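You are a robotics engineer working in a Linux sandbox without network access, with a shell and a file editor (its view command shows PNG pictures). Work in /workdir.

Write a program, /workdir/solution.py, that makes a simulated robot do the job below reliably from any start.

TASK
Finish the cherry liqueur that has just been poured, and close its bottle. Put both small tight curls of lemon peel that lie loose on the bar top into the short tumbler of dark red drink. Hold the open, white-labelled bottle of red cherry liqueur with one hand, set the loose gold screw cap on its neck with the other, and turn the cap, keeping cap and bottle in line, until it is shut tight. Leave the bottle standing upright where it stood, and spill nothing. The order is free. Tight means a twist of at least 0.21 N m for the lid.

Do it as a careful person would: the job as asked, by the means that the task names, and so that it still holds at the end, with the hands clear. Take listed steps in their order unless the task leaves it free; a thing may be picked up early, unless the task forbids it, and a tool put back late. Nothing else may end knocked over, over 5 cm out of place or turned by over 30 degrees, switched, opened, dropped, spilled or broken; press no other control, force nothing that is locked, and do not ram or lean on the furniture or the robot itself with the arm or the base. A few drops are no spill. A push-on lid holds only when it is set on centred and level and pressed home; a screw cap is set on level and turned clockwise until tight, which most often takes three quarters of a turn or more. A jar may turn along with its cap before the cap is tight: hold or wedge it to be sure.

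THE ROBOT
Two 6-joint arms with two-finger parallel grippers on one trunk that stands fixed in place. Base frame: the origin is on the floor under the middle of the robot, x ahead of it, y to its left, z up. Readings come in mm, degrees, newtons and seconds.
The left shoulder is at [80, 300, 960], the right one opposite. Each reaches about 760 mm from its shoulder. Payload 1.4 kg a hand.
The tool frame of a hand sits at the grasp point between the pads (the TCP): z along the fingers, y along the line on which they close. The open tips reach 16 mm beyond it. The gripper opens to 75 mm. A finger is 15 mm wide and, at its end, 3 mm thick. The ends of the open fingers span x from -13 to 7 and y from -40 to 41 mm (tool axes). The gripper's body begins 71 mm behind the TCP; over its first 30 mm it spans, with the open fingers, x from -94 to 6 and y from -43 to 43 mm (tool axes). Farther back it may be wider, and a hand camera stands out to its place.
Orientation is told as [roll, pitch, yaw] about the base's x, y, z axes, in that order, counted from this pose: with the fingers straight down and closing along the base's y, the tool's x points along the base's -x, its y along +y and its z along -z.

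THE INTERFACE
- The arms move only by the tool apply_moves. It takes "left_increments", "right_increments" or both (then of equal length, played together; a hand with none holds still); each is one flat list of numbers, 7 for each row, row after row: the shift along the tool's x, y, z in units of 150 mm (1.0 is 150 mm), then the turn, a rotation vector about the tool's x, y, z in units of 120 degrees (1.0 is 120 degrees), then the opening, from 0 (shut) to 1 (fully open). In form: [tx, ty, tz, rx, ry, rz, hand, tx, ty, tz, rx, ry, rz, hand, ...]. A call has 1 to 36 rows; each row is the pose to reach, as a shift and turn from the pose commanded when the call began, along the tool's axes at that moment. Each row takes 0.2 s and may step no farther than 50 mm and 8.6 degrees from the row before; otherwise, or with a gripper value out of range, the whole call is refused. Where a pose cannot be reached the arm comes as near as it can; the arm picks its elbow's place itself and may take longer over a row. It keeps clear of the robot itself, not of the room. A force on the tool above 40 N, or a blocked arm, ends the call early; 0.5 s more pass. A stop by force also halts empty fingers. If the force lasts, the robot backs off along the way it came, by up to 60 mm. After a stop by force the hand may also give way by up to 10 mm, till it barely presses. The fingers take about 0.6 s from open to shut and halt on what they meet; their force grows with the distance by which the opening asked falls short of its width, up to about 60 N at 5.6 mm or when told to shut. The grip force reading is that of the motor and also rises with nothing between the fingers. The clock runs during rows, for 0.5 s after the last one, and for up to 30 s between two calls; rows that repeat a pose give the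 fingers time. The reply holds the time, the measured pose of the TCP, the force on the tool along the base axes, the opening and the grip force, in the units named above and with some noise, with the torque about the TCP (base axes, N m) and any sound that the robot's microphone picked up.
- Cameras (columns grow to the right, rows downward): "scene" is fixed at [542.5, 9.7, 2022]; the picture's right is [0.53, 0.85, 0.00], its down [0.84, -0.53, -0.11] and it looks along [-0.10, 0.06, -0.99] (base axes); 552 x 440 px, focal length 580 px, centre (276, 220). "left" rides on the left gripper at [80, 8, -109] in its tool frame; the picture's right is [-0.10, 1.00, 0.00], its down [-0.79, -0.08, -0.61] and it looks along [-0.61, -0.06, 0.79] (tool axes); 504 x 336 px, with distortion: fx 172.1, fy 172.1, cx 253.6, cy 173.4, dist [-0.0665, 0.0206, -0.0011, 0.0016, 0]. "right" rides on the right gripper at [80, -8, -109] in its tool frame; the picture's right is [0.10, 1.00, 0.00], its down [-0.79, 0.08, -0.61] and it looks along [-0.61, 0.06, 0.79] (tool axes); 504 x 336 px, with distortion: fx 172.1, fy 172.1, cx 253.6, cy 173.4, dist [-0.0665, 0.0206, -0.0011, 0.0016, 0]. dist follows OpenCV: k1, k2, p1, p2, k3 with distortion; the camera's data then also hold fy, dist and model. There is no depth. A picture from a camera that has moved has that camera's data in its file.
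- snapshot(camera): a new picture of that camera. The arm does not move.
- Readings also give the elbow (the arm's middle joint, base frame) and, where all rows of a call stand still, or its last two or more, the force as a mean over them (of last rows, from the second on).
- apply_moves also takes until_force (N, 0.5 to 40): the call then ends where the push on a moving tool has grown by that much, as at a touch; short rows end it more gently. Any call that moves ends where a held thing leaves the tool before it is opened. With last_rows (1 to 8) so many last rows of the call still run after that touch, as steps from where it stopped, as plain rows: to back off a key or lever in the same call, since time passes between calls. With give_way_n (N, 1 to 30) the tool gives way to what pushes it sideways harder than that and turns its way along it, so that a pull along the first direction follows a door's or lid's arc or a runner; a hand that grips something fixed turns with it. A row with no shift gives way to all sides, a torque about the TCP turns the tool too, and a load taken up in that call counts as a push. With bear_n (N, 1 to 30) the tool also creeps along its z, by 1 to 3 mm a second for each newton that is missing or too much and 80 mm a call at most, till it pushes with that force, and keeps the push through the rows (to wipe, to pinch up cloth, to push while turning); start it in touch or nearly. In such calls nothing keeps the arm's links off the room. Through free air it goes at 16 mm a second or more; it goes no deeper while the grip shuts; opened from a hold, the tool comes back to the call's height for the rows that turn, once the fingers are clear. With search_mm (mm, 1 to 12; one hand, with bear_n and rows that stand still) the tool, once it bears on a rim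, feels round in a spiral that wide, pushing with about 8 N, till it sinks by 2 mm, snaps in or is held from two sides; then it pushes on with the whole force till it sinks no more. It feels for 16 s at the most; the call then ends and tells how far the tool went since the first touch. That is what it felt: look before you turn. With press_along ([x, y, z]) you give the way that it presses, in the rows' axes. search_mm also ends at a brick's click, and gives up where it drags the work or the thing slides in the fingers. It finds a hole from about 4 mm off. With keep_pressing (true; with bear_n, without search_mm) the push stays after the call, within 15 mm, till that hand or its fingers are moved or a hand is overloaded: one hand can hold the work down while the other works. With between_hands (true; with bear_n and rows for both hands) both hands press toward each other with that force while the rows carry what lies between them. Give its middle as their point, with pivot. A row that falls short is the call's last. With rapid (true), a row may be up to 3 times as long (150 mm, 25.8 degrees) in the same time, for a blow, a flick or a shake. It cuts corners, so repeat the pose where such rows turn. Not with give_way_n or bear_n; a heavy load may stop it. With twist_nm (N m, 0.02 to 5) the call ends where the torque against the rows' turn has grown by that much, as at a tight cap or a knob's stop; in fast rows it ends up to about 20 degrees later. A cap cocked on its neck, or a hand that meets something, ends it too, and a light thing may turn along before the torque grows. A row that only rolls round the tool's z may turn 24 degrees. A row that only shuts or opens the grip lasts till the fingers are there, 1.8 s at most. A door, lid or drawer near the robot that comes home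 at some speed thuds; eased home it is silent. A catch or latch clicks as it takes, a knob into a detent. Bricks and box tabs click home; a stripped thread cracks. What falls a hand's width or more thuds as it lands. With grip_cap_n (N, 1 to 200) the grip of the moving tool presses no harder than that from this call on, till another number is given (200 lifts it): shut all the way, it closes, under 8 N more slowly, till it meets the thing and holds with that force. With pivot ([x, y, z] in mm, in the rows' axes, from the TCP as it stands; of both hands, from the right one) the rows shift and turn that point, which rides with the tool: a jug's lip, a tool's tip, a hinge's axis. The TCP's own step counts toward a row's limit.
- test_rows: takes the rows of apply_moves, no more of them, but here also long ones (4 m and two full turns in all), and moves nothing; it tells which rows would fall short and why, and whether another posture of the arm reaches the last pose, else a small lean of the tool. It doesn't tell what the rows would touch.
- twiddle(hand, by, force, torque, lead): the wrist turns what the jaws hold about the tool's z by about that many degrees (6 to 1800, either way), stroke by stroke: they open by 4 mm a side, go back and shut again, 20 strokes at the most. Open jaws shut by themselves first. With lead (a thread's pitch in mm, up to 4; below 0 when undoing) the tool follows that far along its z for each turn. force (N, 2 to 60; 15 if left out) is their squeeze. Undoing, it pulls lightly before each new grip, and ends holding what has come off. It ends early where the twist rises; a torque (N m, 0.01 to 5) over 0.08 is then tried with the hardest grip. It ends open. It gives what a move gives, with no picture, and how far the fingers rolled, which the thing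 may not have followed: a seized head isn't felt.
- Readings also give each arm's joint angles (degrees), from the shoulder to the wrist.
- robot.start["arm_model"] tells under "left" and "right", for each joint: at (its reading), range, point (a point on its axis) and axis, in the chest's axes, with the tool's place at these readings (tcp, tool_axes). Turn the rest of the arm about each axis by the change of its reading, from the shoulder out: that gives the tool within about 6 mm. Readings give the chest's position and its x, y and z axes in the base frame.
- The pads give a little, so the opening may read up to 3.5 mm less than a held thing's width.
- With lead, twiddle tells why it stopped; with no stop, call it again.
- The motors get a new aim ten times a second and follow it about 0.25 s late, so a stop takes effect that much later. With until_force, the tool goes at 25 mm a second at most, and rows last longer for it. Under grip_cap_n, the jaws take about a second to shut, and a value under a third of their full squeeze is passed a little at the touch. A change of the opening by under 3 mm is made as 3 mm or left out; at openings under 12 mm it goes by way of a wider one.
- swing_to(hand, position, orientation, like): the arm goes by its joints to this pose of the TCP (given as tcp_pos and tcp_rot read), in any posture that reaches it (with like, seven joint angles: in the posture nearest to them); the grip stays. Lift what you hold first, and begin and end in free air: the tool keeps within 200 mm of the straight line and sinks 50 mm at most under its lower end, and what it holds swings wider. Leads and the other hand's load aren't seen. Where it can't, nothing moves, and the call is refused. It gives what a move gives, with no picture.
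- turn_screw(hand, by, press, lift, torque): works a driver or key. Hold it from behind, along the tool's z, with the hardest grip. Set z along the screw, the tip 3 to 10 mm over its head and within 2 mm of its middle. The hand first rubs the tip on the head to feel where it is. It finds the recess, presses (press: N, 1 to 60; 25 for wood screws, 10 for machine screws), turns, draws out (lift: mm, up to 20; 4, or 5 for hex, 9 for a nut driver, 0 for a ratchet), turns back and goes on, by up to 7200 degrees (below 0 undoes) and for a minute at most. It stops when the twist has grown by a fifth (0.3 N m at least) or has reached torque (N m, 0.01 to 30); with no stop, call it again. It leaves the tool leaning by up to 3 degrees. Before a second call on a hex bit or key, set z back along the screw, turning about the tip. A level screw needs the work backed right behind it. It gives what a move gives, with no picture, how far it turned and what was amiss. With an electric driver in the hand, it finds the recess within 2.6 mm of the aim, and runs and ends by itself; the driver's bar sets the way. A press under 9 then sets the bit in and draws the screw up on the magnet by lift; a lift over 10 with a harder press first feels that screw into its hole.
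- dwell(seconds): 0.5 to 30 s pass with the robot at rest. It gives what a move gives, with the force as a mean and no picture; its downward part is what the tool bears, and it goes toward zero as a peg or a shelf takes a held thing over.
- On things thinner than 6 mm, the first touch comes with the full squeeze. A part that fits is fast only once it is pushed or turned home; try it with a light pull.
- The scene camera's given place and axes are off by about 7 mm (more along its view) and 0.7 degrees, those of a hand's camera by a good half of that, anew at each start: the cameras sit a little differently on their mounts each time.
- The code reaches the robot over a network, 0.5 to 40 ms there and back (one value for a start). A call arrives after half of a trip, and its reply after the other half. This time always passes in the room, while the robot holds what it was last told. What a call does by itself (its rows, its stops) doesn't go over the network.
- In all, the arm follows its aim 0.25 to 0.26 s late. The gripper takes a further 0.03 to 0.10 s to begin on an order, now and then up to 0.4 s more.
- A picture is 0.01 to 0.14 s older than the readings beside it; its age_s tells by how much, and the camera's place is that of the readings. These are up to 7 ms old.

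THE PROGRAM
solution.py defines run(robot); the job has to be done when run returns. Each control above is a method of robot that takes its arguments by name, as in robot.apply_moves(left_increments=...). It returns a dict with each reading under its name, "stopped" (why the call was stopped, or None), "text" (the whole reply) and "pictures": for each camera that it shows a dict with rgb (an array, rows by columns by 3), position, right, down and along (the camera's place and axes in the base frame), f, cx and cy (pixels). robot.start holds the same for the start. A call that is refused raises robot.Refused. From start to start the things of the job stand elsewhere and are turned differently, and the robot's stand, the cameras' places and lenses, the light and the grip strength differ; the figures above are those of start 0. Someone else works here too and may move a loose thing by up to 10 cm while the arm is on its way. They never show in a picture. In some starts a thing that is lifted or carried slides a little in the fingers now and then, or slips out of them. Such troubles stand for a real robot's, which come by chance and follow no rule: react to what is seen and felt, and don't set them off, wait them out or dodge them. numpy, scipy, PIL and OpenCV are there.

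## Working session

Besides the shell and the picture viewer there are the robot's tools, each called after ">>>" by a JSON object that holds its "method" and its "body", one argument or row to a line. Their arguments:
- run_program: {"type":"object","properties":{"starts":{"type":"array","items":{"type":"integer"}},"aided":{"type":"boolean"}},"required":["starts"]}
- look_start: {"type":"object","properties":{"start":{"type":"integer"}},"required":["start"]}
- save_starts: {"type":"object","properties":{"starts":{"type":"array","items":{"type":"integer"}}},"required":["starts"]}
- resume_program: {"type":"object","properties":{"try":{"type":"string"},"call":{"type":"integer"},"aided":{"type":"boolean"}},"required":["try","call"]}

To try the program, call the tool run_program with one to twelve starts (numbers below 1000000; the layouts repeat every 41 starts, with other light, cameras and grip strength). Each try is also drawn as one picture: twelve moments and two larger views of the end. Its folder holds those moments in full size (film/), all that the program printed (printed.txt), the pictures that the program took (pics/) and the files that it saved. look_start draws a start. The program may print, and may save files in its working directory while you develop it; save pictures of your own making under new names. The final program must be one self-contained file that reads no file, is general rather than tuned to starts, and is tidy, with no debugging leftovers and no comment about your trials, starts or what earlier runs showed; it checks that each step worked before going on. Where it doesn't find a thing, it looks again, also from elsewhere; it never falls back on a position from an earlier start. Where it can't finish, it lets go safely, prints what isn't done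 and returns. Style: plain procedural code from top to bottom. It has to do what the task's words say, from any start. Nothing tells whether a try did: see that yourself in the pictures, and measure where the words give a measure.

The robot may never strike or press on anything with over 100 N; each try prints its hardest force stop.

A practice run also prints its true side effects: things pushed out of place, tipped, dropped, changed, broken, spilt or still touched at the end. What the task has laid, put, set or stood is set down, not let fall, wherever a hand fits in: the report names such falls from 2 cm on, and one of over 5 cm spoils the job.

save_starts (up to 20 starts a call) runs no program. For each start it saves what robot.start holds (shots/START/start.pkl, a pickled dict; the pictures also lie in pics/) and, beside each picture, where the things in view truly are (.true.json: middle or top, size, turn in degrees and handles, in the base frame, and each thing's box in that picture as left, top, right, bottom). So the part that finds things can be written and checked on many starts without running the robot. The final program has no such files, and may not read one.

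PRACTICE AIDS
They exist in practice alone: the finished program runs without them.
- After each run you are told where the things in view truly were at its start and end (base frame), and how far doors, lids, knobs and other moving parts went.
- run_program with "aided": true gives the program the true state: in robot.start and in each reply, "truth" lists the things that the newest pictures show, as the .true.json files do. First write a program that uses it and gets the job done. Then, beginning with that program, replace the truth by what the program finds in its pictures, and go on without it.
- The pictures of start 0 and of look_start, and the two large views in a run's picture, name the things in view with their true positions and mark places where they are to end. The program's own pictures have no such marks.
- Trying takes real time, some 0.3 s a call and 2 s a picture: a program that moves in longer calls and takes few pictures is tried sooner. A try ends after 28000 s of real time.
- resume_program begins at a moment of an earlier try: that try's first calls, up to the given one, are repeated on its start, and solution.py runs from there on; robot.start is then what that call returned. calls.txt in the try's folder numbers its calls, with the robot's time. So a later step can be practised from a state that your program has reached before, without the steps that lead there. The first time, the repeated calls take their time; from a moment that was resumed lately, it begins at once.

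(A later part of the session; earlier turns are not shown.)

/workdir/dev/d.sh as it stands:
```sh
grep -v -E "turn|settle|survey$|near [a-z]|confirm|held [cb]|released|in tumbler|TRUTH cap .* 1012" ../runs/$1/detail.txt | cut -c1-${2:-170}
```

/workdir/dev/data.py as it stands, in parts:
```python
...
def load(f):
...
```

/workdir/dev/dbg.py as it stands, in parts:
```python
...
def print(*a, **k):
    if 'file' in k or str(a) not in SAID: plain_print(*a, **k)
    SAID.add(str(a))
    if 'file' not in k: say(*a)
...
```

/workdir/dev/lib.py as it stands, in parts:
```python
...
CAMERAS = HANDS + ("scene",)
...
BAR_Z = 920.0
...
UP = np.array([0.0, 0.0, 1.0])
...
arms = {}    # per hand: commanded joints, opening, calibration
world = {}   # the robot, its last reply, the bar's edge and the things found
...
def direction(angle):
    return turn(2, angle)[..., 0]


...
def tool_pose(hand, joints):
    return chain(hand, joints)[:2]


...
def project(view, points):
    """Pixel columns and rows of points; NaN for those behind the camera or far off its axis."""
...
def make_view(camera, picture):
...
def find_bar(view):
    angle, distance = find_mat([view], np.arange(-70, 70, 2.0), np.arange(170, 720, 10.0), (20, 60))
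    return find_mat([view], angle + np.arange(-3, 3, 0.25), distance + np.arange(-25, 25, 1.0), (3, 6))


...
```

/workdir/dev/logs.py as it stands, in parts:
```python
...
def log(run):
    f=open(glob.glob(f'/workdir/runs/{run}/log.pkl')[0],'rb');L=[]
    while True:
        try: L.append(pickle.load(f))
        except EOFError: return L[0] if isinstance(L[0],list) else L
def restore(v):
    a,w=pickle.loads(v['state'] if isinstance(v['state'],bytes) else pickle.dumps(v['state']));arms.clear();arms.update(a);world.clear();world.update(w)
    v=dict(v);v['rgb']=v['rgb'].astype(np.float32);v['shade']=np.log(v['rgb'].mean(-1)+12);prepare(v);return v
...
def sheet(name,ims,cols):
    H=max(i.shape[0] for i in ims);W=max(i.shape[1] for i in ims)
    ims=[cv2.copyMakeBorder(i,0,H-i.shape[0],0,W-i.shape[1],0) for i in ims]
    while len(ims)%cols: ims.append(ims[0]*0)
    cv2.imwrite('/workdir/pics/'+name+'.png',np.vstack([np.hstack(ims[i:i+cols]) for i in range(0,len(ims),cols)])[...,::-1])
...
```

>>> {"method": "run_program", "body": {
  "starts": [313,314,315,316,317,318,319,320,321,322,323,324]
}}

```text
start 313: the program ran to its end; ended at 662 s after 339 calls; force stops 0; side effects: none; picture: runs/060_start313/film.png
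truly, at the start (base frame, mm): lemon twist middle [683.0, -371.0, 928.0], turned 20.0 degrees; tumbler middle [584.0, -265.0, 966.0], turned 10.0 degrees; lemon twist middle [530.0, -179.0, 928.0], turned -67.0 degrees; liqueur bottle middle [719.0, 41.0, 1046.0], turned 38.0 degrees; lid middle [600.0, 200.0, 931.0], turned 90.0 degrees; left bar drawer middle [653.0, 440.0, 771.0], slid to 0.0 (shut 0.0, open 320.0)
truly, at the end (base frame, mm): tumbler middle [584.0, -265.0, 966.0], turned 10.0 degrees; liqueur bottle middle [721.0, 43.0, 1046.0], turned 33.0 degrees; left bar drawer middle [653.0, 440.0, 771.0], slid to 0.0 (shut 0.0, open 320.0); middle bar drawer middle [653.0, -250.0, 771.0], slid to 0.0 (shut 0.0, open 320.0)
truly, parts that move: left bar drawer slides from 0 (shut) to 320 (open) mm: 0 at the start, 0 to 0 on the way, 0 at the end; middle bar drawer slides from 0 (shut) to 320 (open) mm: 0 at the start, 0 to 0 on the way, 0 at the end; lemon juice bottle stopper turns from 0 (shut) to 180 (open) degrees: -157.3 at the start, -157.3 to -157.3 on the way, -157.3 at the end; lemon juice bottle bail turns from 0 (shut) to 170 (open) degrees: 168.1 at the start, 168.1 to 168.1 on the way, 168.1 at the end; lemon juice bottle lever turns from 0 (shut) to 135 (open) degrees: 24.3 at the start, 24.3 to 24.3 on the way, 24.3 at the end; honey syrup bottle stopper turns from 0 (shut) to 180 (open) degrees: -63.8 at the start, -63.8 to -63.8 on the way, -63.8 at the end; empty swing-top bottle lever turns from 0 (shut) to 135 (open) degrees: -0 at the start, -0 to -0 on the way, -0 at the end; empty swing-top bottle stopper turns from 0 (shut) to 180 (open) degrees: 0 at the start, 0 to 0 on the way, 0 at the end
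Done.

start 314: the program ran to its end; ended at 526 s after 265 calls; force stops 0; side effects: none; picture: runs/060_start314/film.png
truly, at the start (base frame, mm): lemon twist middle [539.0, -319.0, 928.0], turned 10.0 degrees; tumbler middle [633.0, -167.0, 966.0], turned -14.0 degrees; lemon twist middle [509.0, -118.0, 928.0], turned -102.0 degrees; liqueur bottle middle [490.0, 10.0, 1046.0], turned 2.0 degrees; lid middle [500.0, 250.0, 931.0], turned 90.0 degrees; middle bar drawer middle [553.0, -200.0, 771.0], slid to 0.0 (shut 0.0, open 320.0); left bar drawer middle [553.0, 490.0, 771.0], slid to 0.0 (shut 0.0, open 320.0); lemon juice bottle middle [720.0, -406.0, 1014.0], turned 100.0 degrees
truly, at the end (base frame, mm): tumbler middle [633.0, -167.0, 966.0], turned -14.0 degrees; lemon twist middle [615.0, -175.0, 940.0], turned -12.0 degrees; liqueur bottle middle [490.0, 11.0, 1046.0], turned -1.0 degrees; left bar drawer middle [553.0, 490.0, 771.0], slid to 0.0 (shut 0.0, open 320.0)
truly, parts that move: middle bar drawer slides from 0 (shut) to 320 (open) mm: 0 at the start, 0 to 0 on the way, 0 at the end; left bar drawer slides from 0 (shut) to 320 (open) mm: 0 at the start, 0 to 0 on the way, 0 at the end; lemon juice bottle lever turns from 0 (shut) to 135 (open) degrees: 24.3 at the start, 24.3 to 24.3 on the way, 24.3 at the end; lemon juice bottle stopper turns from 0 (shut) to 180 (open) degrees: -157.3 at the start, -157.3 to -157.3 on the way, -157.3 at the end; lemon juice bottle bail turns from 0 (shut) to 170 (open) degrees: 168.1 at the start, 168.1 to 168.1 on the way, 168.1 at the end; honey syrup bottle stopper turns from 0 (shut) to 180 (open) degrees: -63.8 at the start, -63.8 to -63.8 on the way, -63.8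 at the end; honey syrup bottle lever turns from 0 (shut) to 135 (open) degrees: 25 at the start, 25 to 25 on the way, 25 at the end; honey syrup bottle bail turns from 0 (shut) to 170 (open) degrees: 160.2 at the start, 160.2 to 160.2 on the way, 160.2 at the end
Done.

start 315: the program ran to its end; ended at 684 s after 351 calls; force stops 0; side effects: none; picture: runs/060_start315/film.png
truly, at the start (base frame, mm): lemon twist middle [491.0, -105.0, 928.0], turned -157.0 degrees; tumbler middle [616.0, 68.0, 966.0], turned -93.0 degrees; lemon twist middle [561.0, 49.0, 928.0], turned 55.0 degrees; liqueur bottle middle [756.0, 113.0, 1046.0], turned -72.0 degrees; lid middle [600.0, 300.0, 931.0], turned 90.0 degrees; middle bar drawer middle [653.0, -150.0, 771.0], slid to 0.0 (shut 0.0, open 320.0); left bar drawer middle [653.0, 540.0, 771.0], slid to 0.0 (shut 0.0, open 320.0); lemon juice bottle middle [820.0, -356.0, 1014.0], turned 100.0 degrees; lemon juice bottle stopper middle [821.0, -320.0, 1029.0], turned to -157.3 degrees (shut 0.0, open 180.0)
truly, at the end (base frame, mm): tumbler middle [616.0, 68.0, 966.0], turned -93.0 degrees; liqueur bottle middle [751.0, 114.0, 1046.0], turned -73.0 degrees
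truly, parts that move: middle bar drawer slides from 0 (shut) to 320 (open) mm: 0 at the start, 0 to 0 on the way, 0 at the end; left bar drawer slides from 0 (shut) to 320 (open) mm: 0 at the start, 0 to 0 on the way, 0 at the end; lemon juice bottle stopper turns from 0 (shut) to 180 (open) degrees: -157.3 at the start, -157.3 to -157.3 on the way, -157.3 at the end; empty swing-top bottle lever turns from 0 (shut) to 135 (open) degrees: -0 at the start, -0 to -0 on the way, -0 at the end; lemon juice bottle lever turns from 0 (shut) to 135 (open) degrees: 24.3 at the start, 24.3 to 24.3 on the way, 24.3 at the end; lemon juice bottle bail turns from 0 (shut) to 170 (open) degrees: 168.1 at the start, 168.1 to 168.1 on the way, 168.1 at the end; honey syrup bottle lever turns from 0 (shut) to 135 (open) degrees: 25 at the start, 25 to 25 on the way, 25 at the end; honey syrup bottle stopper turns from 0 (shut) to 180 (open) degrees: -63.8 at the start, -63.8 to -63.8 on the way, -63.8 at the end
Done.

start 316: the program ran to its end; ended at 486 s after 246 calls; force stops 0; side effects: none; picture: runs/060_start316/film.png
truly, at the start (base frame, mm): lemon twist middle [637.0, -277.0, 928.0], turned 110.0 degrees; tumbler middle [532.0, -172.0, 966.0], turned -80.0 degrees; lemon twist middle [585.0, 3.0, 928.0], turned 77.0 degrees; liqueur bottle middle [486.0, -1.0, 1046.0], turned 150.0 degrees; lid middle [550.0, 300.0, 931.0], turned 90.0 degrees; middle bar drawer middle [603.0, -150.0, 771.0], slid to 0.0 (shut 0.0, open 320.0); left bar drawer middle [603.0, 540.0, 771.0], slid to 0.0 (shut 0.0, open 320.0)
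truly, at the end (base frame, mm): tumbler middle [532.0, -172.0, 966.0], turned -80.0 degrees; liqueur bottle middle [485.0, -1.0, 1046.0], turned 149.0 degrees; lid middle [485.0, -1.0, 1165.0], turned 142.0 degrees
truly, parts that move: middle bar drawer slides from 0 (shut) to 320 (open) mm: 0 at the start, 0 to 0 on the way, 0 at the end; left bar drawer slides from 0 (shut) to 320 (open) mm: 0 at the start, 0 to 0 on the way, 0 at the end; lemon juice bottle stopper turns from 0 (shut) to 180 (open) degrees: -157.3 at the start, -157.3 to -157.3 on the way, -157.3 at the end; lemon juice bottle bail turns from 0 (shut) to 170 (open) degrees: 168.1 at the start, 168.1 to 168.1 on the way, 168.1 at the end; lemon juice bottle lever turns from 0 (shut) to 135 (open) degrees: 24.3 at the start, 24.3 to 24.3 on the way, 24.3 at the end; honey syrup bottle lever turns from 0 (shut) to 135 (open) degrees: 25 at the start, 25 to 25 on the way, 25 at the end; honey syrup bottle bail turns from 0 (shut) to 170 (open) degrees: 160.2 at the start, 160.2 to 160.2 on the way, 160.2 at the end; honey syrup bottle stopper turns from 0 (shut) to 180 (open) degrees: -63.8 at the start, -63.8 to -63.8 on the way, -63.8 at the end
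Done.

start 317: the program ran to its end; ended at 735 s after 348 calls; force stops 0; side effects: none; picture: runs/060_start317/film.png
truly, at the start (base frame, mm): lemon twist middle [612.0, -98.0, 928.0], turned -145.0 degrees; tumbler middle [500.0, -72.0, 966.0], turned -142.0 degrees; lemon twist middle [492.0, 153.0, 928.0], turned -162.0 degrees; liqueur bottle middle [428.0, 136.0, 1046.0], turned 95.0 degrees; lid middle [500.0, 250.0, 931.0], turned 90.0 degrees; middle bar drawer middle [553.0, -200.0, 771.0], slid to 0.0 (shut 0.0, open 320.0); left bar drawer middle [553.0, 490.0, 771.0], slid to 0.0 (shut 0.0, open 320.0); lemon juice bottle middle [720.0, -406.0, 1014.0], turned 100.0 degrees; lemon juice bottle stopper middle [721.0, -370.0, 1029.0], turned to -157.3 degrees (shut 0.0, open 180.0)
truly, at the end (base frame, mm): tumbler middle [500.0, -72.0, 966.0], turned -141.0 degrees; lemon twist middle [513.0, -89.0, 940.0], turned -135.0 degrees; liqueur bottle middle [427.0, 137.0, 1046.0], turned 88.0 degrees; lid middle [427.0, 137.0, 1165.0], turned 159.0 degrees; left bar drawer middle [553.0, 490.0, 771.0], slid to 0.0 (shut 0.0, open 320.0)
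truly, parts that move: middle bar drawer slides from 0 (shut) to 320 (open) mm: 0 at the start, 0 to 0 on the way, 0 at the end; left bar drawer slides from 0 (shut) to 320 (open) mm: 0 at the start, 0 to 0 on the way, 0 at the end; lemon juice bottle stopper turns from 0 (shut) to 180 (open) degrees: -157.3 at the start, -157.3 to -157.3 on the way, -157.3 at the end; lemon juice bottle lever turns from 0 (shut) to 135 (open) degrees: 24.3 at the start, 24.3 to 24.3 on the way, 24.3 at the end; lemon juice bottle bail turns from 0 (shut) to 170 (open) degrees: 168.1 at the start, 168.1 to 168.1 on the way, 168.1 at the end; honey syrup bottle stopper turns from 0 (shut) to 180 (open) degrees: -63.8 at the start, -63.8 to -63.8 on the way, -63.8 at the end; honey syrup bottle lever turns from 0 (shut) to 135 (open) degrees: 25 at the start, 25 to 25 on the way, 25 at the end; honey syrup bottle bail turns from 0 (shut) to 170 (open) degrees: 160.2 at the start, 160.2 to 160.2 on the way, 160.2 at the end
Trouble: the left hand did not get through
Trouble: no way was found for the hand
Done.

start 318: the program ran to its end; ended at 502 s after 253 calls; force stops 0; side effects: none; picture: runs/060_start318/film.png
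truly, at the start (base frame, mm): lemon twist middle [554.0, -276.0, 928.0], turned -174.0 degrees; tumbler middle [530.0, -182.0, 966.0], turned 134.0 degrees; lemon twist middle [498.0, -113.0, 928.0], turned 2.0 degrees; liqueur bottle middle [562.0, 138.0, 1046.0], turned -27.0 degrees; lid middle [600.0, 250.0, 931.0], turned 90.0 degrees; middle bar drawer middle [653.0, -200.0, 771.0], slid to 0.0 (shut 0.0, open 320.0); left bar drawer middle [653.0, 490.0, 771.0], slid to 0.0 (shut 0.0, open 320.0); lemon juice bottle middle [820.0, -406.0, 1014.0], turned 100.0 degrees
truly, at the end (base frame, mm): tumbler middle [530.0, -182.0, 966.0], turned 133.0 degrees; liqueur bottle middle [562.0, 140.0, 1046.0], turned -25.0 degrees; lid middle [562.0, 140.0, 1165.0], turned 172.0 degrees; left bar drawer middle [653.0, 490.0, 771.0], slid to 0.0 (shut 0.0, open 320.0)
truly, parts that move: middle bar drawer slides from 0 (shut) to 320 (open) mm: 0 at the start, 0 to 0 on the way, 0 at the end; left bar drawer slides from 0 (shut) to 320 (open) mm: 0 at the start, 0 to 0 on the way, 0 at the end; lemon juice bottle stopper turns from 0 (shut) to 180 (open) degrees: -157.3 at the start, -157.3 to -157.3 on the way, -157.3 at the end; lemon juice bottle bail turns from 0 (shut) to 170 (open) degrees: 168.1 at the start, 168.1 to 168.1 on the way, 168.1 at the end; lemon juice bottle lever turns from 0 (shut) to 135 (open) degrees: 24.3 at the start, 24.3 to 24.3 on the way, 24.3 at the end; honey syrup bottle lever turns from 0 (shut) to 135 (open) degrees: 25 at the start, 25 to 25 on the way, 25 at the end; honey syrup bottle bail turns from 0 (shut) to 170 (open) degrees: 160.2 at the start, 160.2 to 160.2 on the way, 160.2 at the end; honey syrup bottle stopper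 turns from 0 (shut) to 180 (open) degrees: -63.8 at the start, -63.8 to -63.8 on the way, -63.8 at the end
Done.

start 319: the program ran to its end; ended at 662 s after 339 calls; force stops 0; side effects: none; picture: runs/060_start319/film.png
truly, at the start (base frame, mm): lemon twist middle [568.0, -251.0, 928.0], turned 95.0 degrees; tumbler middle [590.0, -65.0, 966.0], turned 119.0 degrees; lemon twist middle [513.0, 41.0, 928.0], turned -163.0 degrees; liqueur bottle middle [716.0, 78.0, 1046.0], turned -10.0 degrees; lid middle [600.0, 250.0, 931.0], turned 90.0 degrees; middle bar drawer middle [653.0, -200.0, 771.0], slid to 0.0 (shut 0.0, open 320.0); left bar drawer middle [653.0, 490.0, 771.0], slid to 0.0 (shut 0.0, open 320.0); lemon juice bottle middle [820.0, -406.0, 1014.0], turned 100.0 degrees
truly, at the end (base frame, mm): lemon twist middle [576.0, -79.0, 940.0], turned 133.0 degrees; tumbler middle [590.0, -65.0, 966.0], turned 119.0 degrees; lemon twist middle [597.0, -55.0, 940.0], turned -116.0 degrees; liqueur bottle middle [714.0, 75.0, 1046.0], turned -11.0 degrees; left bar drawer middle [653.0, 490.0, 771.0], slid to 0.0 (shut 0.0, open 320.0)
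truly, parts that move: middle bar drawer slides from 0 (shut) to 320 (open) mm: 0 at the start, 0 to 0 on the way, 0 at the end; left bar drawer slides from 0 (shut) to 320 (open) mm: 0 at the start, 0 to 0 on the way, 0 at the end; lemon juice bottle stopper turns from 0 (shut) to 180 (open) degrees: -157.3 at the start, -157.3 to -157.3 on the way, -157.3 at the end; honey syrup bottle lever turns from 0 (shut) to 135 (open) degrees: 25 at the start, 25 to 25 on the way, 25 at the end; honey syrup bottle bail turns from 0 (shut) to 170 (open) degrees: 160.2 at the start, 160.2 to 160.2 on the way, 160.2 at the end; honey syrup bottle stopper turns from 0 (shut) to 180 (open) degrees: -63.8 at the start, -63.8 to -63.8 on the way, -63.8 at the end; empty swing-top bottle stopper turns from 0 (shut) to 180 (open) degrees: 0 at the start, 0 to 0 on the way, 0 at the end; empty swing-top bottle lever turns from 0 (shut) to 135 (open) degrees: -0 at the start, -0 to -0 on the way, -0 at the end
Done.

start 320: the program ran to its end; ended at 674 s after 347 calls; force stops 0; side effects: none; picture: runs/060_start320/film.png
truly, at the start (base frame, mm): lemon twist middle [490.0, -138.0, 928.0], turned -175.0 degrees; tumbler middle [572.0, -24.0, 966.0], turned 12.0 degrees; lemon twist middle [537.0, -205.0, 928.0], turned -87.0 degrees; liqueur bottle middle [684.0, -20.0, 1046.0], turned -75.0 degrees; lid middle [600.0, 150.0, 931.0], turned 90.0 degrees; middle bar drawer middle [653.0, -300.0, 771.0], slid to 0.0 (shut 0.0, open 320.0); left bar drawer middle [653.0, 390.0, 771.0], slid to 0.0 (shut 0.0, open 320.0); empty swing-top bottle middle [796.0, 395.0, 1014.0], turned -90.0 degrees
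truly, at the end (base frame, mm): tumbler middle [572.0, -24.0, 966.0], turned 12.0 degrees; liqueur bottle middle [681.0, -21.0, 1046.0], turned -76.0 degrees; left bar drawer middle [653.0, 390.0, 771.0], slid to 0.0 (shut 0.0, open 320.0); middle bar drawer middle [653.0, -300.0, 771.0], slid to 0.0 (shut 0.0, open 320.0)
truly, parts that move: middle bar drawer slides from 0 (shut) to 320 (open) mm: 0 at the start, 0 to 0 on the way, 0 at the end; left bar drawer slides from 0 (shut) to 320 (open) mm: 0 at the start, 0 to 0 on the way, 0 at the end; empty swing-top bottle stopper turns from 0 (shut) to 180 (open) degrees: 0 at the start, 0 to 0 on the way, 0 at the end; empty swing-top bottle lever turns from 0 (shut) to 135 (open) degrees: -0 at the start, -0 to -0 on the way, -0 at the end; empty swing-top bottle bail turns from 0 (shut) to 170 (open) degrees: -0 at the start, -0 to -0 on the way, -0 at the end
Done.

start 321: the program ran to its end; ended at 413 s after 260 calls; force stops 0; side effects: none; picture: runs/060_start321/film.png
truly, at the start (base frame, mm): lemon twist middle [438.0, -310.0, 928.0], turned 52.0 degrees; tumbler middle [572.0, -269.0, 966.0], turned -83.0 degrees; liqueur bottle middle [648.0, -126.0, 1046.0], turned -93.0 degrees; left bar drawer middle [553.0, 190.0, 771.0], slid to 0.0 (shut 0.0, open 320.0); lid middle [500.0, -50.0, 931.0], turned 90.0 degrees; middle bar drawer middle [553.0, -500.0, 771.0], slid to 0.0 (shut 0.0, open 320.0); honey jar middle [745.0, 359.0, 968.0], turned -90.0 degrees
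truly, at the end (base frame, mm): lemon twist middle [438.0, -310.0, 928.0], turned 52.0 degrees; tumbler middle [572.0, -269.0, 966.0], turned -83.0 degrees; lemon twist middle [416.0, -261.0, 928.0], turned 54.0 degrees; liqueur bottle middle [648.0, -126.0, 1046.0], turned -93.0 degrees; left bar drawer middle [553.0, 190.0, 771.0], slid to 0.0 (shut 0.0, open 320.0); lid middle [500.0, -50.0, 931.0], turned 90.0 degrees
truly, parts that move: left bar drawer slides from 0 (shut) to 320 (open) mm: 0 at the start, 0 to 0 on the way, 0 at the end; middle bar drawer slides from 0 (shut) to 320 (open) mm: 0 at the start, 0 to 0 on the way, 0 at the end
Trouble: the left hand has no room to look round
Not done: the curls are not both in the drink; the cap is not on tight

start 322: the program ran to its end; ended at 532 s after 267 calls; force stops 0; side effects: none; picture: runs/060_start322/film.png
truly, at the start (base frame, mm): lemon twist middle [553.0, -243.0, 928.0], turned 8.0 degrees; tumbler middle [644.0, -28.0, 966.0], turned 34.0 degrees; lemon twist middle [528.0, -83.0, 928.0], turned 76.0 degrees; liqueur bottle middle [543.0, 116.0, 1046.0], turned 89.0 degrees; lid middle [600.0, 250.0, 931.0], turned 90.0 degrees; middle bar drawer middle [653.0, -200.0, 771.0], slid to 0.0 (shut 0.0, open 320.0); left bar drawer middle [653.0, 490.0, 771.0], slid to 0.0 (shut 0.0, open 320.0)
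truly, at the end (base frame, mm): tumbler middle [644.0, -28.0, 966.0], turned 34.0 degrees; liqueur bottle middle [542.0, 117.0, 1046.0], turned 92.0 degrees; lid middle [542.0, 117.0, 1165.0], turned 170.0 degrees
truly, parts that move: middle bar drawer slides from 0 (shut) to 320 (open) mm: 0 at the start, 0 to 0 on the way, 0 at the end; left bar drawer slides from 0 (shut) to 320 (open) mm: 0 at the start, 0 to 0 on the way, 0 at the end; lemon juice bottle stopper turns from 0 (shut) to 180 (open) degrees: -157.3 at the start, -157.3 to -157.3 on the way, -157.3 at the end; lemon juice bottle bail turns from 0 (shut) to 170 (open) degrees: 168.1 at the start, 168.1 to 168.1 on the way, 168.1 at the end; lemon juice bottle lever turns from 0 (shut) to 135 (open) degrees: 24.3 at the start, 24.3 to 24.3 on the way, 24.3 at the end; honey syrup bottle stopper turns from 0 (shut) to 180 (open) degrees: -63.8 at the start, -63.8 to -63.8 on the way, -63.8 at the end; empty swing-top bottle stopper turns from 0 (shut) to 180 (open) degrees: 0 at the start, 0 to 0 on the way, 0 at the end; empty swing-top bottle lever turns from 0 (shut) to 135 (open) degrees: -0 at the start, -0 to -0 on the way, -0 at the end
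Done.

start 323: the program ran to its end; ended at 830 s after 427 calls; force stops 0; side effects: none; picture: runs/060_start323/film.png
truly, at the start (base frame, mm): lemon twist middle [510.0, -158.0, 928.0], turned -122.0 degrees; tumbler middle [682.0, -20.0, 966.0], turned -20.0 degrees; lemon twist middle [528.0, 42.0, 928.0], turned 152.0 degrees; liqueur bottle middle [743.0, 165.0, 1046.0], turned 29.0 degrees; lid middle [600.0, 300.0, 931.0], turned 90.0 degrees; middle bar drawer middle [653.0, -150.0, 771.0], slid to 0.0 (shut 0.0, open 320.0); left bar drawer middle [653.0, 540.0, 771.0], slid to 0.0 (shut 0.0, open 320.0); lemon juice bottle middle [820.0, -356.0, 1014.0], turned 100.0 degrees
truly, at the end (base frame, mm): tumbler middle [682.0, -20.0, 966.0], turned -20.0 degrees; liqueur bottle middle [739.0, 167.0, 1046.0], turned 33.0 degrees
truly, parts that move: middle bar drawer slides from 0 (shut) to 320 (open) mm: 0 at the start, 0 to 0 on the way, 0 at the end; left bar drawer slides from 0 (shut) to 320 (open) mm: 0 at the start, 0 to 0 on the way, 0 at the end; lemon juice bottle stopper turns from 0 (shut) to 180 (open) degrees: -157.3 at the start, -157.3 to -157.3 on the way, -157.3 at the end; lemon juice bottle bail turns from 0 (shut) to 170 (open) degrees: 168.1 at the start, 168.1 to 168.1 on the way, 168.1 at the end; lemon juice bottle lever turns from 0 (shut) to 135 (open) degrees: 24.3 at the start, 24.3 to 24.3 on the way, 24.3 at the end; honey syrup bottle stopper turns from 0 (shut) to 180 (open) degrees: -63.8 at the start, -63.8 to -63.8 on the way, -63.8 at the end; honey syrup bottle lever turns from 0 (shut) to 135 (open) degrees: 25 at the start, 25 to 25 on the way, 25 at the end; honey syrup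 bottle bail turns from 0 (shut) to 170 (open) degrees: 160.2 at the start, 160.2 to 160.2 on the way, 160.2 at the end
Trouble: the bottle slipped in the fingers
Done.

start 324: the program ran to its end; ended at 518 s after 257 calls; force stops 0; side effects: none; picture: runs/060_start324/film.png
truly, at the start (base frame, mm): lemon twist middle [531.0, -229.0, 928.0], turned -112.0 degrees; tumbler middle [645.0, -79.0, 966.0], turned 128.0 degrees; lemon twist middle [552.0, 45.0, 928.0], turned 93.0 degrees; liqueur bottle middle [557.0, 160.0, 1046.0], turned 10.0 degrees; lid middle [600.0, 250.0, 931.0], turned 90.0 degrees; middle bar drawer middle [653.0, -200.0, 771.0], slid to 0.0 (shut 0.0, open 320.0); left bar drawer middle [653.0, 490.0, 771.0], slid to 0.0 (shut 0.0, open 320.0); lemon juice bottle middle [820.0, -406.0, 1014.0], turned 100.0 degrees
truly, at the end (base frame, mm): tumbler middle [645.0, -79.0, 966.0], turned 128.0 degrees; liqueur bottle middle [557.0, 160.0, 1046.0], turned 7.0 degrees; lid middle [557.0, 160.0, 1165.0], turned 176.0 degrees; left bar drawer middle [653.0, 490.0, 771.0], slid to 0.0 (shut 0.0, open 320.0)
truly, parts that move: middle bar drawer slides from 0 (shut) to 320 (open) mm: 0 at the start, 0 to 0 on the way, 0 at the end; left bar drawer slides from 0 (shut) to 320 (open) mm: 0 at the start, 0 to 0 on the way, 0 at the end; lemon juice bottle stopper turns from 0 (shut) to 180 (open) degrees: -157.3 at the start, -157.3 to -157.3 on the way, -157.3 at the end; lemon juice bottle lever turns from 0 (shut) to 135 (open) degrees: 24.3 at the start, 24.3 to 24.3 on the way, 24.3 at the end; lemon juice bottle bail turns from 0 (shut) to 170 (open) degrees: 168.1 at the start, 168.1 to 168.1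 on the way, 168.1 at the end; honey syrup bottle lever turns from 0 (shut) to 135 (open) degrees: 25 at the start, 25 to 25 on the way, 25 at the end; honey syrup bottle bail turns from 0 (shut) to 170 (open) degrees: 160.2 at the start, 160.2 to 160.2 on the way, 160.2 at the end; honey syrup bottle stopper turns from 0 (shut) to 180 (open) degrees: -63.8 at the start, -63.8 to -63.8 on the way, -63.8 at the end
Done.
```

```bash
cd /workdir/dev; grep -h -E "seek" ../runs/060_*/detail.txt | cut -c1-60; sh d.sh 060_start321 | head -20; echo; sh d.sh 060_start317; grep -l . ../runs/*_start{34,75,116}/printed.txt 2>/dev/null
```

```text
[205 421]   seek True 9 height 250.5912653757348
[173 360]   seek True 6 height 247.3071948577997
[211 426]   seek True 7 height 247.43884718572212
[159 335]   seek True 6 height 248.7554542647008
[255 564]   seek True 7 height 248.93819449448142
[159 332]   seek True 8 height 247.19364571681035
[202 410]   seek True 6 height 248.72113204925267
[206 416]   seek True 7 height 247.39955598874758
[178 374]   seek True 7 height 248.82473961584083
[298 600]   seek True 6 height 248.6137814592164
[166 353]   seek True 6 height 247.5963809121031
[17 28] Trouble: the left hand has no room to look round
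[29 46]   STOP right out of reach F [1.0, -0.8, -0.7] q [ 56.3 -53.8 134.3  61.3 123.6  13.9]
[30 46] Trouble: the left hand has no room to look round
[43 70] Trouble: the left hand has no room to look round
[55 88]   STOP right out of reach F [-2.2, 2.5, 0.1] q [ 57.4 -52.4 134.9  59.4 113.5   9. ]
[56 88] Trouble: the left hand has no room to look round
[58 90]   STOP right out of reach F [-2.5, 1.0, 2.0] q [ 57.3 -52.4 134.9  59.3 113.5   8.9]
[69 108] Trouble: the left hand has no room to look round
[82 133] Trouble: the left hand has no room to look round
[94 152]   STOP right out of reach F [-1.8, -0.8, 0.2] q [ 76.  -54.6 139.   48.5 122.2  11.1]
[95 152] Trouble: the left hand has no room to look round
[97 154]   STOP right out of reach F [-2.0, 1.9, 3.0] q [ 75.3 -54.7 139.1  48.5 121.6  10.7]
[108 173] Trouble: the left hand has no room to look round
[118 188]   STOP right out of reach F [1.8, -1.5, 0.6] q [ 86.5 -61.  141.1  46.  139.6  20.9]
[119 188] Trouble: the left hand has no room to look round
[121 189]   STOP right out of reach F [1.2, 0.1, 1.4] q [ 86.4 -61.  141.1  46.  139.5  20.8]
[132 210] Trouble: the left hand has no room to look round
[147 236] Trouble: the left hand has no room to look round
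[157 251]   STOP right out of reach F [-4.7, 0.3, 3.3] q [102.5 -59.6 146.7  35.4 146.5  13.2]
[158 251] Trouble: the left hand has no room to look round

[35 58]   found {'bottle': [429.0, 138.0, 920.0], 'tumbler': [498.0, -70.0, 920.0], 'cap': [506.0, 251.0, 920.0], 'curl 1': [611.0, -96.0, 920.0], 'curl 2': [497.0, 158.0
[39 69]   locate curl 1 right err [608.9 -96.  920. ] old [610.8 -96.  920. ]
[45 87]   grasp curl 1 right w 21.8 F 6.5 tcp [ 606.8 -100.2  935.6]
[50 94]   evidence tumbler ['1.19', '0.00', '0.00']
[62 125]   locate curl 2 left err [492.7 154.  920. ] old [496.8 158.2 920. ]
[68 142]   grasp curl 2 left w 20.5 F 6.5 tcp [487.8 157.8 934.5]
[70 146]   STOP left stopped in row 8 (left hand): the held thing left the tool; the comman F [-8.4, 4.4, -6.9] q [ 23.8  32.1  44.   49.5  62.5 -34.1]
[70 146] Trouble: the left hand did not get through
[103 205]   found {'bottle': [430.0, 137.0, 920.0], 'tumbler': [498.0, -70.0, 920.0], 'cap': [506.0, 252.0, 920.0], 'curl 1': [644.0, 17.0, 920.0]} capped False
[114 244] Trouble: no way was found for the hand
[145 300]   found {'bottle': [428.0, 137.0, 920.0], 'tumbler': [498.0, -70.0, 920.0], 'cap': [507.0, 252.0, 920.0], 'curl 1': [627.0, 11.0, 920.0]} capped False
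[149 314]   locate curl 1 left err [616.2   9.6 920. ] old [627.3  10.6 920. ]
[155 331]   grasp curl 1 left w 22.2 F 7.0 tcp [611.3   8.8 931.9]
[160 337]   evidence tumbler ['0.37', '0.00', '0.00']
[199 417]   found {'bottle': [429.0, 137.0, 920.0], 'tumbler': [499.0, -71.0, 920.0], 'cap': [506.0, 251.0, 920.0]} capped False
[203 428]   locate cap left err [501.5 250.4 920. ] old [506.1 251.1 920. ]
[209 444]   grasp cap left w 30.5 F 28.7 tcp [498.8 250.3 936.4]
[223 474]   evidence bottle ['0.00', '0.00', '0.24']
[225 477]   evidence bottle ['1.30']
[232 496]   grasp bottle right w 26.8 F 58.3 tcp [ 428.8  133.2 1109.1]
[235 500]   locate cap left err [436.2 270.4 920. ] old [436.2 269.7 920. ]
[241 518]   grasp cap left w 30.5 F 28.3 tcp [434.3 270.9 932.2]
[247 537] hover
[255 564]   seek True 7 height 248.93819449448142
[255 564]   seated 7 calls, shift [ 0.2 -1.4  0. ] height 248.93819449448142
[255 564] seated
[261 575]   grasp cap left w 30.5 F 58.5 tcp [ 427.8  136.6 1167.5]
[273 596]   grasp cap left w 30.5 F 57.8 tcp [ 427.6  136.3 1167. ]
[286 620]   grasp cap left w 30.5 F 57.8 tcp [ 428.4  137.1 1169.6]
[299 644]   grasp cap left w 30.5 F 58.0 tcp [ 426.9  135.8 1167.5]
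[312 667]   grasp cap left w 30.5 F 57.9 tcp [ 427.2  135.9 1168.7]
[348 735]   found {'bottle': [427.0, 138.0, 920.0], 'tumbler': [499.0, -69.0, 920.0]} capped True
[348 735] Done.
../runs/043_start116/printed.txt
```

View /workdir/runs/060_start321/film.png

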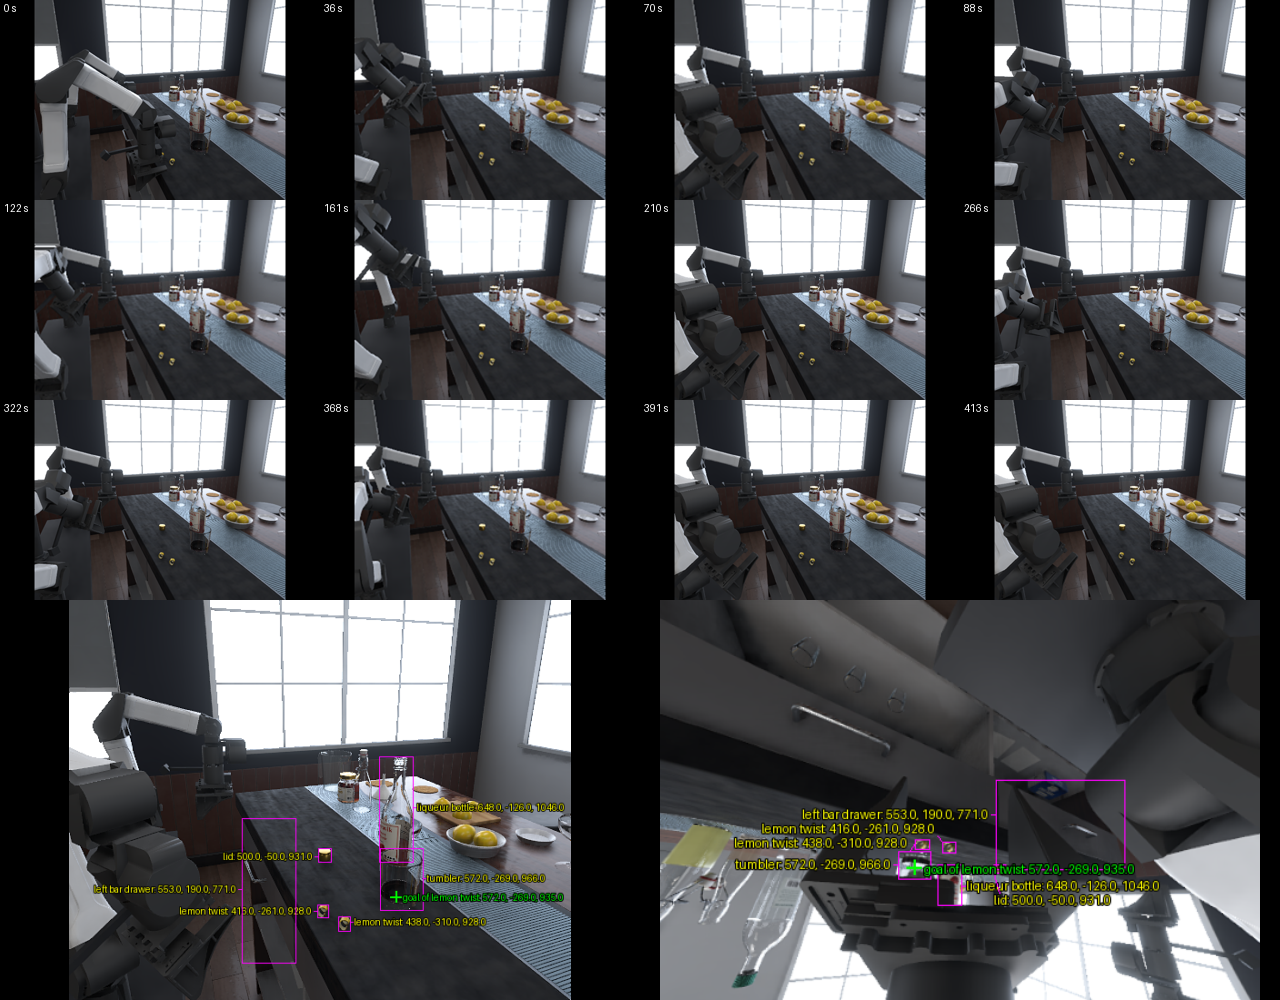

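```bash
cd /workdir/dev; ls ../runs/060_start321/pics | head -4; cat > t59.py <<'E'
from logs import *
for r in ['060_start321','043_start116']:
    v=log(r)[0]; restore(v); print(r,v['camera'],world['bar_heading'],world['bar_edge'], true_pose if 0 else '', tool_pose('left',arms['left']['command'])[0], arms['left']['first_place'], arms['right']['first_place'])
E
python3 t59.py; cat mock.py | head -40
```

```text
000_left.json
000_left.png
000_right.json
000_right.png
060_start321 right 18.25 183.0  [232.  273.6 970. ] [307.6 298.5 884.8] [ 304.7 -302.2  883.6]
043_start116 left -0.5 381.0  [ 283.7  308.  1110. ] [307.6 298.5 885.1] [ 304.2 -300.4  883.8]
"""kinematic mock: runs the program's logic with perfect perception"""
import lib,json,pickle,sys,time
from lib import *
from fake import truth,Fake
np.set_printoptions(suppress=True,precision=0,linewidth=200)
AX={}
def layout(s):
    T=truth(s)
    for s2 in (s+41,s+82,s+123):
        try: T+=[x for x in truth(s2) if not any(x['centre']==y['centre'] for y in T)]
        except FileNotFoundError: pass
    dr=[x for x in json.load(open(f'/workdir/shots/{s}/pics/000_scene.true.json'))['things'] if 'drawer' in x['name']]
    edge=np.array(dr[0]['handles'][0])@-np.array(dr[0]['axis'])+25;R={};k=1
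    for x in T:
        n={'liqueur bottle':'bottle','tumbler':'tumbler','lid':'cap','lemon twist':'curl'}.get(x['name'])
        if n=='curl': n+=' %d'%k;k+=1;AX[n]=x['yaw']
        if n=='cap' and x['centre'][2]>940: continue
        if n: R[n]=np.array(x['centre'],float)
    if 'cap' not in R: R['cap']=np.array([edge+120,250,931])
    R['bottle'][2]=920+190
    return 45.0 if s==25 else 0.0,edge,R
class Mock(Fake):
    Refused=ValueError
    def __init__(s,n):
        Fake.__init__(s,n);s.head,s.edge,s.T=layout(n);s.held={};s.gap=(99,'');s.twist=0;s.floor=0
    def apply_moves(s,left_increments=None,right_increments=None,**k):
        h='left' if left_increments is not None else 'right';inc=np.reshape(left_increments or right_increments,(-1,7))
        assert len(inc)<=36 and np.isfinite(inc).all()
        d=np.diff(np.vstack([np.zeros(7),inc]),axis=0);assert length(d[:,:3]).max()*150<=50 and length(d[:,3:6]).max()*120<=8.7,d
        if getattr(s,'lift',0): s.r=dict(s.r);s.r[s.lh+'_tcp_pos']=s.r[s.lh+'_tcp_pos']-[0,0,s.lift];s.lift=0
        s.lh=h;n0=len(s.log);R0=true_pose(h)[1];r=Fake.apply_moves(s,left_increments,right_increments);r['text']='';r['stopped']=None;r['clock']=s.rows*.2+s.calls*.5;r.setdefault('left_moment',np.zeros(3));r.setdefault('right_moment',np.zeros(3))
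        Q=np.array([q for _,q in s.log[n0:]]);assert ((Q>JOINT_LOW-4)&(Q<JOINT_HIGH+4)).all(),Q.round()
        p,R=tool_pose(h,Q[-1]+flex(Q[-1]));r[h+'_moment']=np.zeros(3)
        if inc[-1,6]>0:
            n=s.held.pop(h,[''])[0]
            if n.startswith('curl'): s.T[n][2]=930
        elif h not in s.held:
            n=min(s.T,key=lambda n:length(s.T[n]-p))
            if length(s.T[n]-p)<15: s.held[h]=n,(s.T[n]-p)@R
        if h in s.held:
```

>>> {"method": "save_starts", "body": {
  "starts": [321]
}}

```text
shots/321: start.pkl, pics/000_scene.true.json, pics/000_right.true.json, pics/000_left.true.json
```

```bash
cd /workdir/dev; cat > t60.py <<'E'
from logs import *
ims=[]
for s in sys.argv[1:]:
    st=pickle.load(open(f'../shots/{s}/start.pkl','rb'))
    for c in CAMERAS[::-1]:
        v=make_view(c,st['pictures'][c]); im=np.clip(v['rgb']*1.3,0,255).astype(np.uint8).copy()
        if c=='scene': a,d=find_bar(v); print(s,a,d,v['place'])
        for (aa,dd),col in (((a,d+280),(255,0,0)),((0,381+280),(0,255,0)),((0,381),(0,255,255))):
            for p in project(v,BAR_Z*UP+dd*direction(aa)+np.arange(-900,900,30.)[:,None]*direction(aa+90)):
                if np.isfinite(p).all(): cv2.circle(im,p.astype(int).tolist(),1,col,-1)
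        ims.append(im)
sheet('a',ims,3)
E
python3 t60.py 321 34
```

```text
321 18.25 183.0 [ 202.3 -837.8 1330.7]
34 0.5 379.0 [ 138.    31.4 1976.1]
```

View /workdir/pics/a.png

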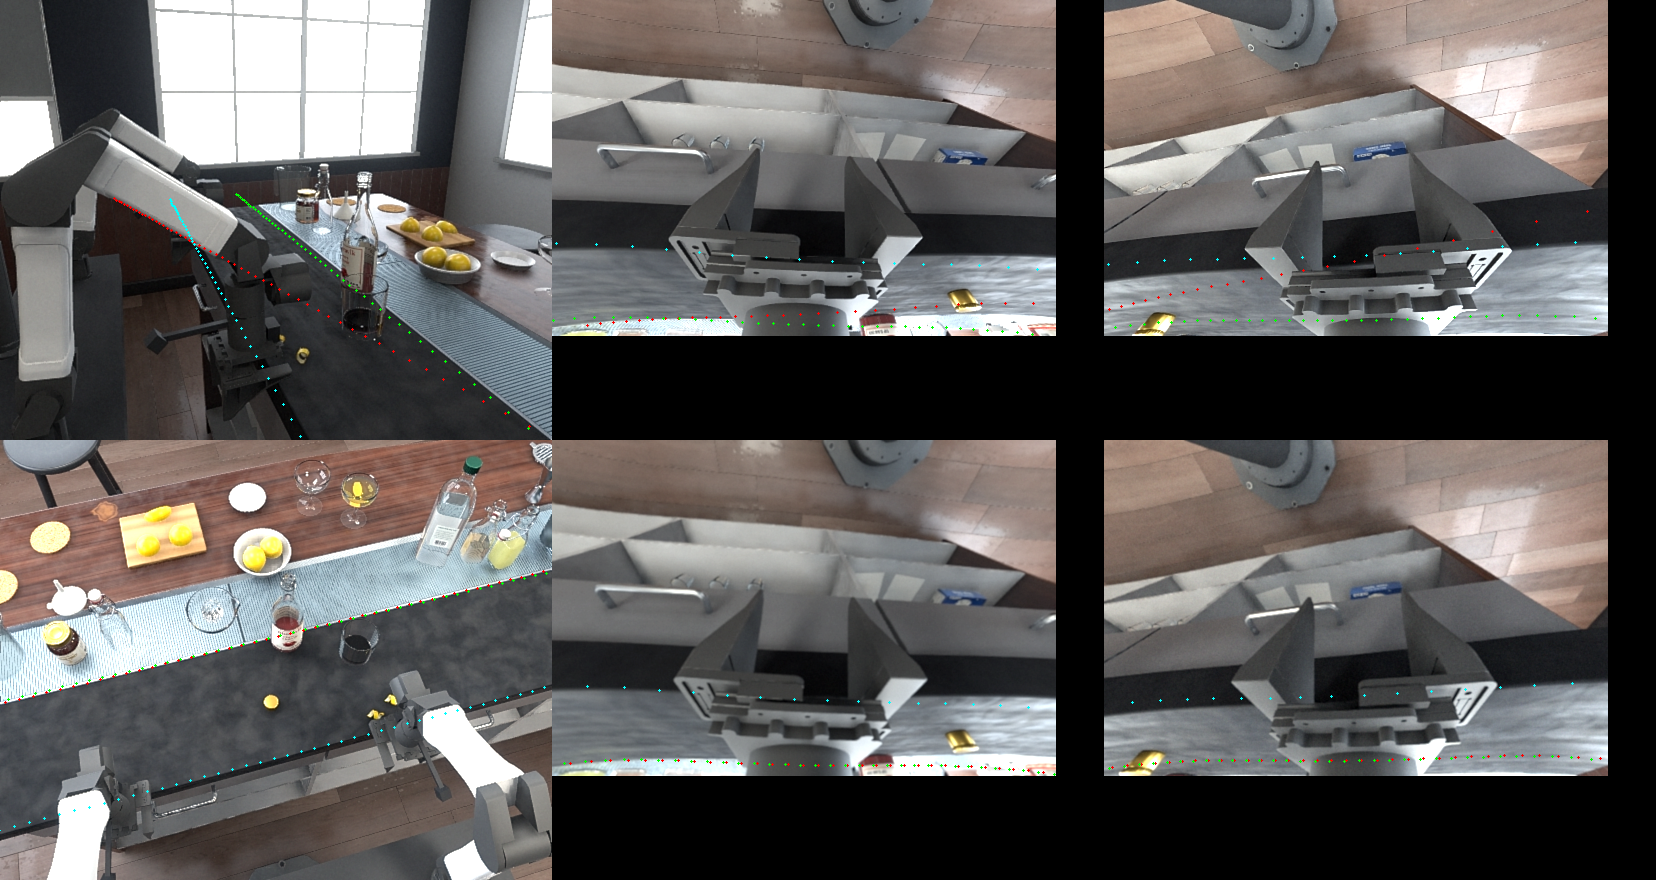

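>>> {"method": "save_starts", "body": {
  "starts": [1000,1001,1002,1003,1004,1005,1006,1007,1008,1009,1010,1011,1012,1013,1014,1015,1016,1017,1018,1019]
}}

```text
shots/1000: start.pkl, pics/000_scene.true.json, pics/000_right.true.json, pics/000_left.true.json
shots/1001: start.pkl, pics/000_scene.true.json, pics/000_right.true.json, pics/000_left.true.json
shots/1002: start.pkl, pics/000_scene.true.json, pics/000_right.true.json, pics/000_left.true.json
shots/1003: start.pkl, pics/000_scene.true.json, pics/000_right.true.json, pics/000_left.true.json
shots/1004: start.pkl, pics/000_scene.true.json, pics/000_right.true.json, pics/000_left.true.json
shots/1005: start.pkl, pics/000_scene.true.json, pics/000_right.true.json, pics/000_left.true.json
shots/1006: start.pkl, pics/000_scene.true.json, pics/000_right.true.json, pics/000_left.true.json
shots/1007: start.pkl, pics/000_scene.true.json, pics/000_right.true.json, pics/000_left.true.json
shots/1008: start.pkl, pics/000_scene.true.json, pics/000_right.true.json, pics/000_left.true.json
shots/1009: start.pkl, pics/000_scene.true.json, pics/000_right.true.json, pics/000_left.true.json
shots/1010: start.pkl, pics/000_scene.true.json, pics/000_right.true.json, pics/000_left.true.json
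shots/1011: start.pkl, pics/000_scene.true.json, pics/000_right.true.json, pics/000_left.true.json
shots/1012: start.pkl, pics/000_scene.true.json, pics/000_right.true.json, pics/000_left.true.json
shots/1013: start.pkl, pics/000_scene.true.json, pics/000_right.true.json, pics/000_left.true.json
shots/1014: start.pkl, pics/000_scene.true.json, pics/000_right.true.json, pics/000_left.true.json
shots/1015: start.pkl, pics/000_scene.true.json, pics/000_right.true.json, pics/000_left.true.json
shots/1016: start.pkl, pics/000_scene.true.json, pics/000_right.true.json, pics/000_left.true.json
shots/1017: start.pkl, pics/000_scene.true.json, pics/000_right.true.json, pics/000_left.true.json
shots/1018: start.pkl, pics/000_scene.true.json, pics/000_right.true.json, pics/000_left.true.json
shots/1019: start.pkl, pics/000_scene.true.json, pics/000_right.true.json, pics/000_left.true.json
```

```bash
cd /workdir/dev; cat > t61.py <<'E'
import json,glob,numpy as np
np.set_printoptions(suppress=True,precision=2,linewidth=200)
P={}
for f in glob.glob('../runs/*/pics/000_scene.json')+glob.glob('../shots/*/pics/000_scene.json'):
    d=json.load(open(f)); k=f.split('/')[2].split('start')[-1]
    P[int(k)]=d
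print(len(P)); print(list(P.values())[0].keys())
A=np.array([[s,*d['position'],d['f'],np.degrees(np.arcsin(-d['along'][2]))] for s,d in P.items()])
print(A[np.argsort(A[:,5])][:25].round()); print(np.percentile(A[:,1:],[0,10,50,90,100],axis=0).round())
E
python3 t61.py
```

```text
148
dict_keys(['position', 'right', 'down', 'along', 'f', 'cx', 'cy', 'age_s'])
[[ 115.  518. -842. 1310.  505.   12.]
 [ 321.  202. -838. 1331.  418.   17.]
 [ 116.  117. -762. 1479.  417.   27.]
 [ 301.   52.   12. 1531.  212.   28.]
 [  23.  894.  679. 1580.  552.   32.]
 [  64.  851.  701. 1582.  533.   33.]
 [  14.  -52.  406. 1675.  604.   34.]
 [ 145.  217.  682. 1590.  404.   36.]
 [  39.  378.  677. 1696.  604.   37.]
 [ 140.  -69.  536. 1630.  425.   38.]
 [  40.   12.  531. 1626.  457.   38.]
 [1001.  -30.  565. 1628.  422.   38.]
 [  17.  -98.  841. 1863.  604.   40.]
 [ 121.   29.  572. 1660.  408.   41.]
 [  58.   50.  598. 1656.  426.   41.]
 [  31.  606. -638. 1686.  418.   42.]
 [ 132.  460.  664. 1696.  575.   42.]
 [ 312. 1081.   -8. 1862.  604.   43.]
 [  12.  155.  632. 1676.  431.   43.]
 [ 135.   76.  577. 1686.  427.   43.]
 [ 122.   37.  396. 1764.  574.   44.]
 [  63.  121.  518. 1714.  414.   44.]
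 [  33.   41.    8. 1504.  277.   45.]
 [  42.  109. -478. 1738.  392.   45.]
 [1012.  292. -584. 1750.  390.   46.]]
[[ -98. -842. 1310.  212.   12.]
 [  82. -348. 1683.  427.   42.]
 [ 509.   70. 1999.  579.   71.]
 [ 719.  546. 2146.  604.   83.]
 [1081.  841. 2331.  604.   87.]]
```

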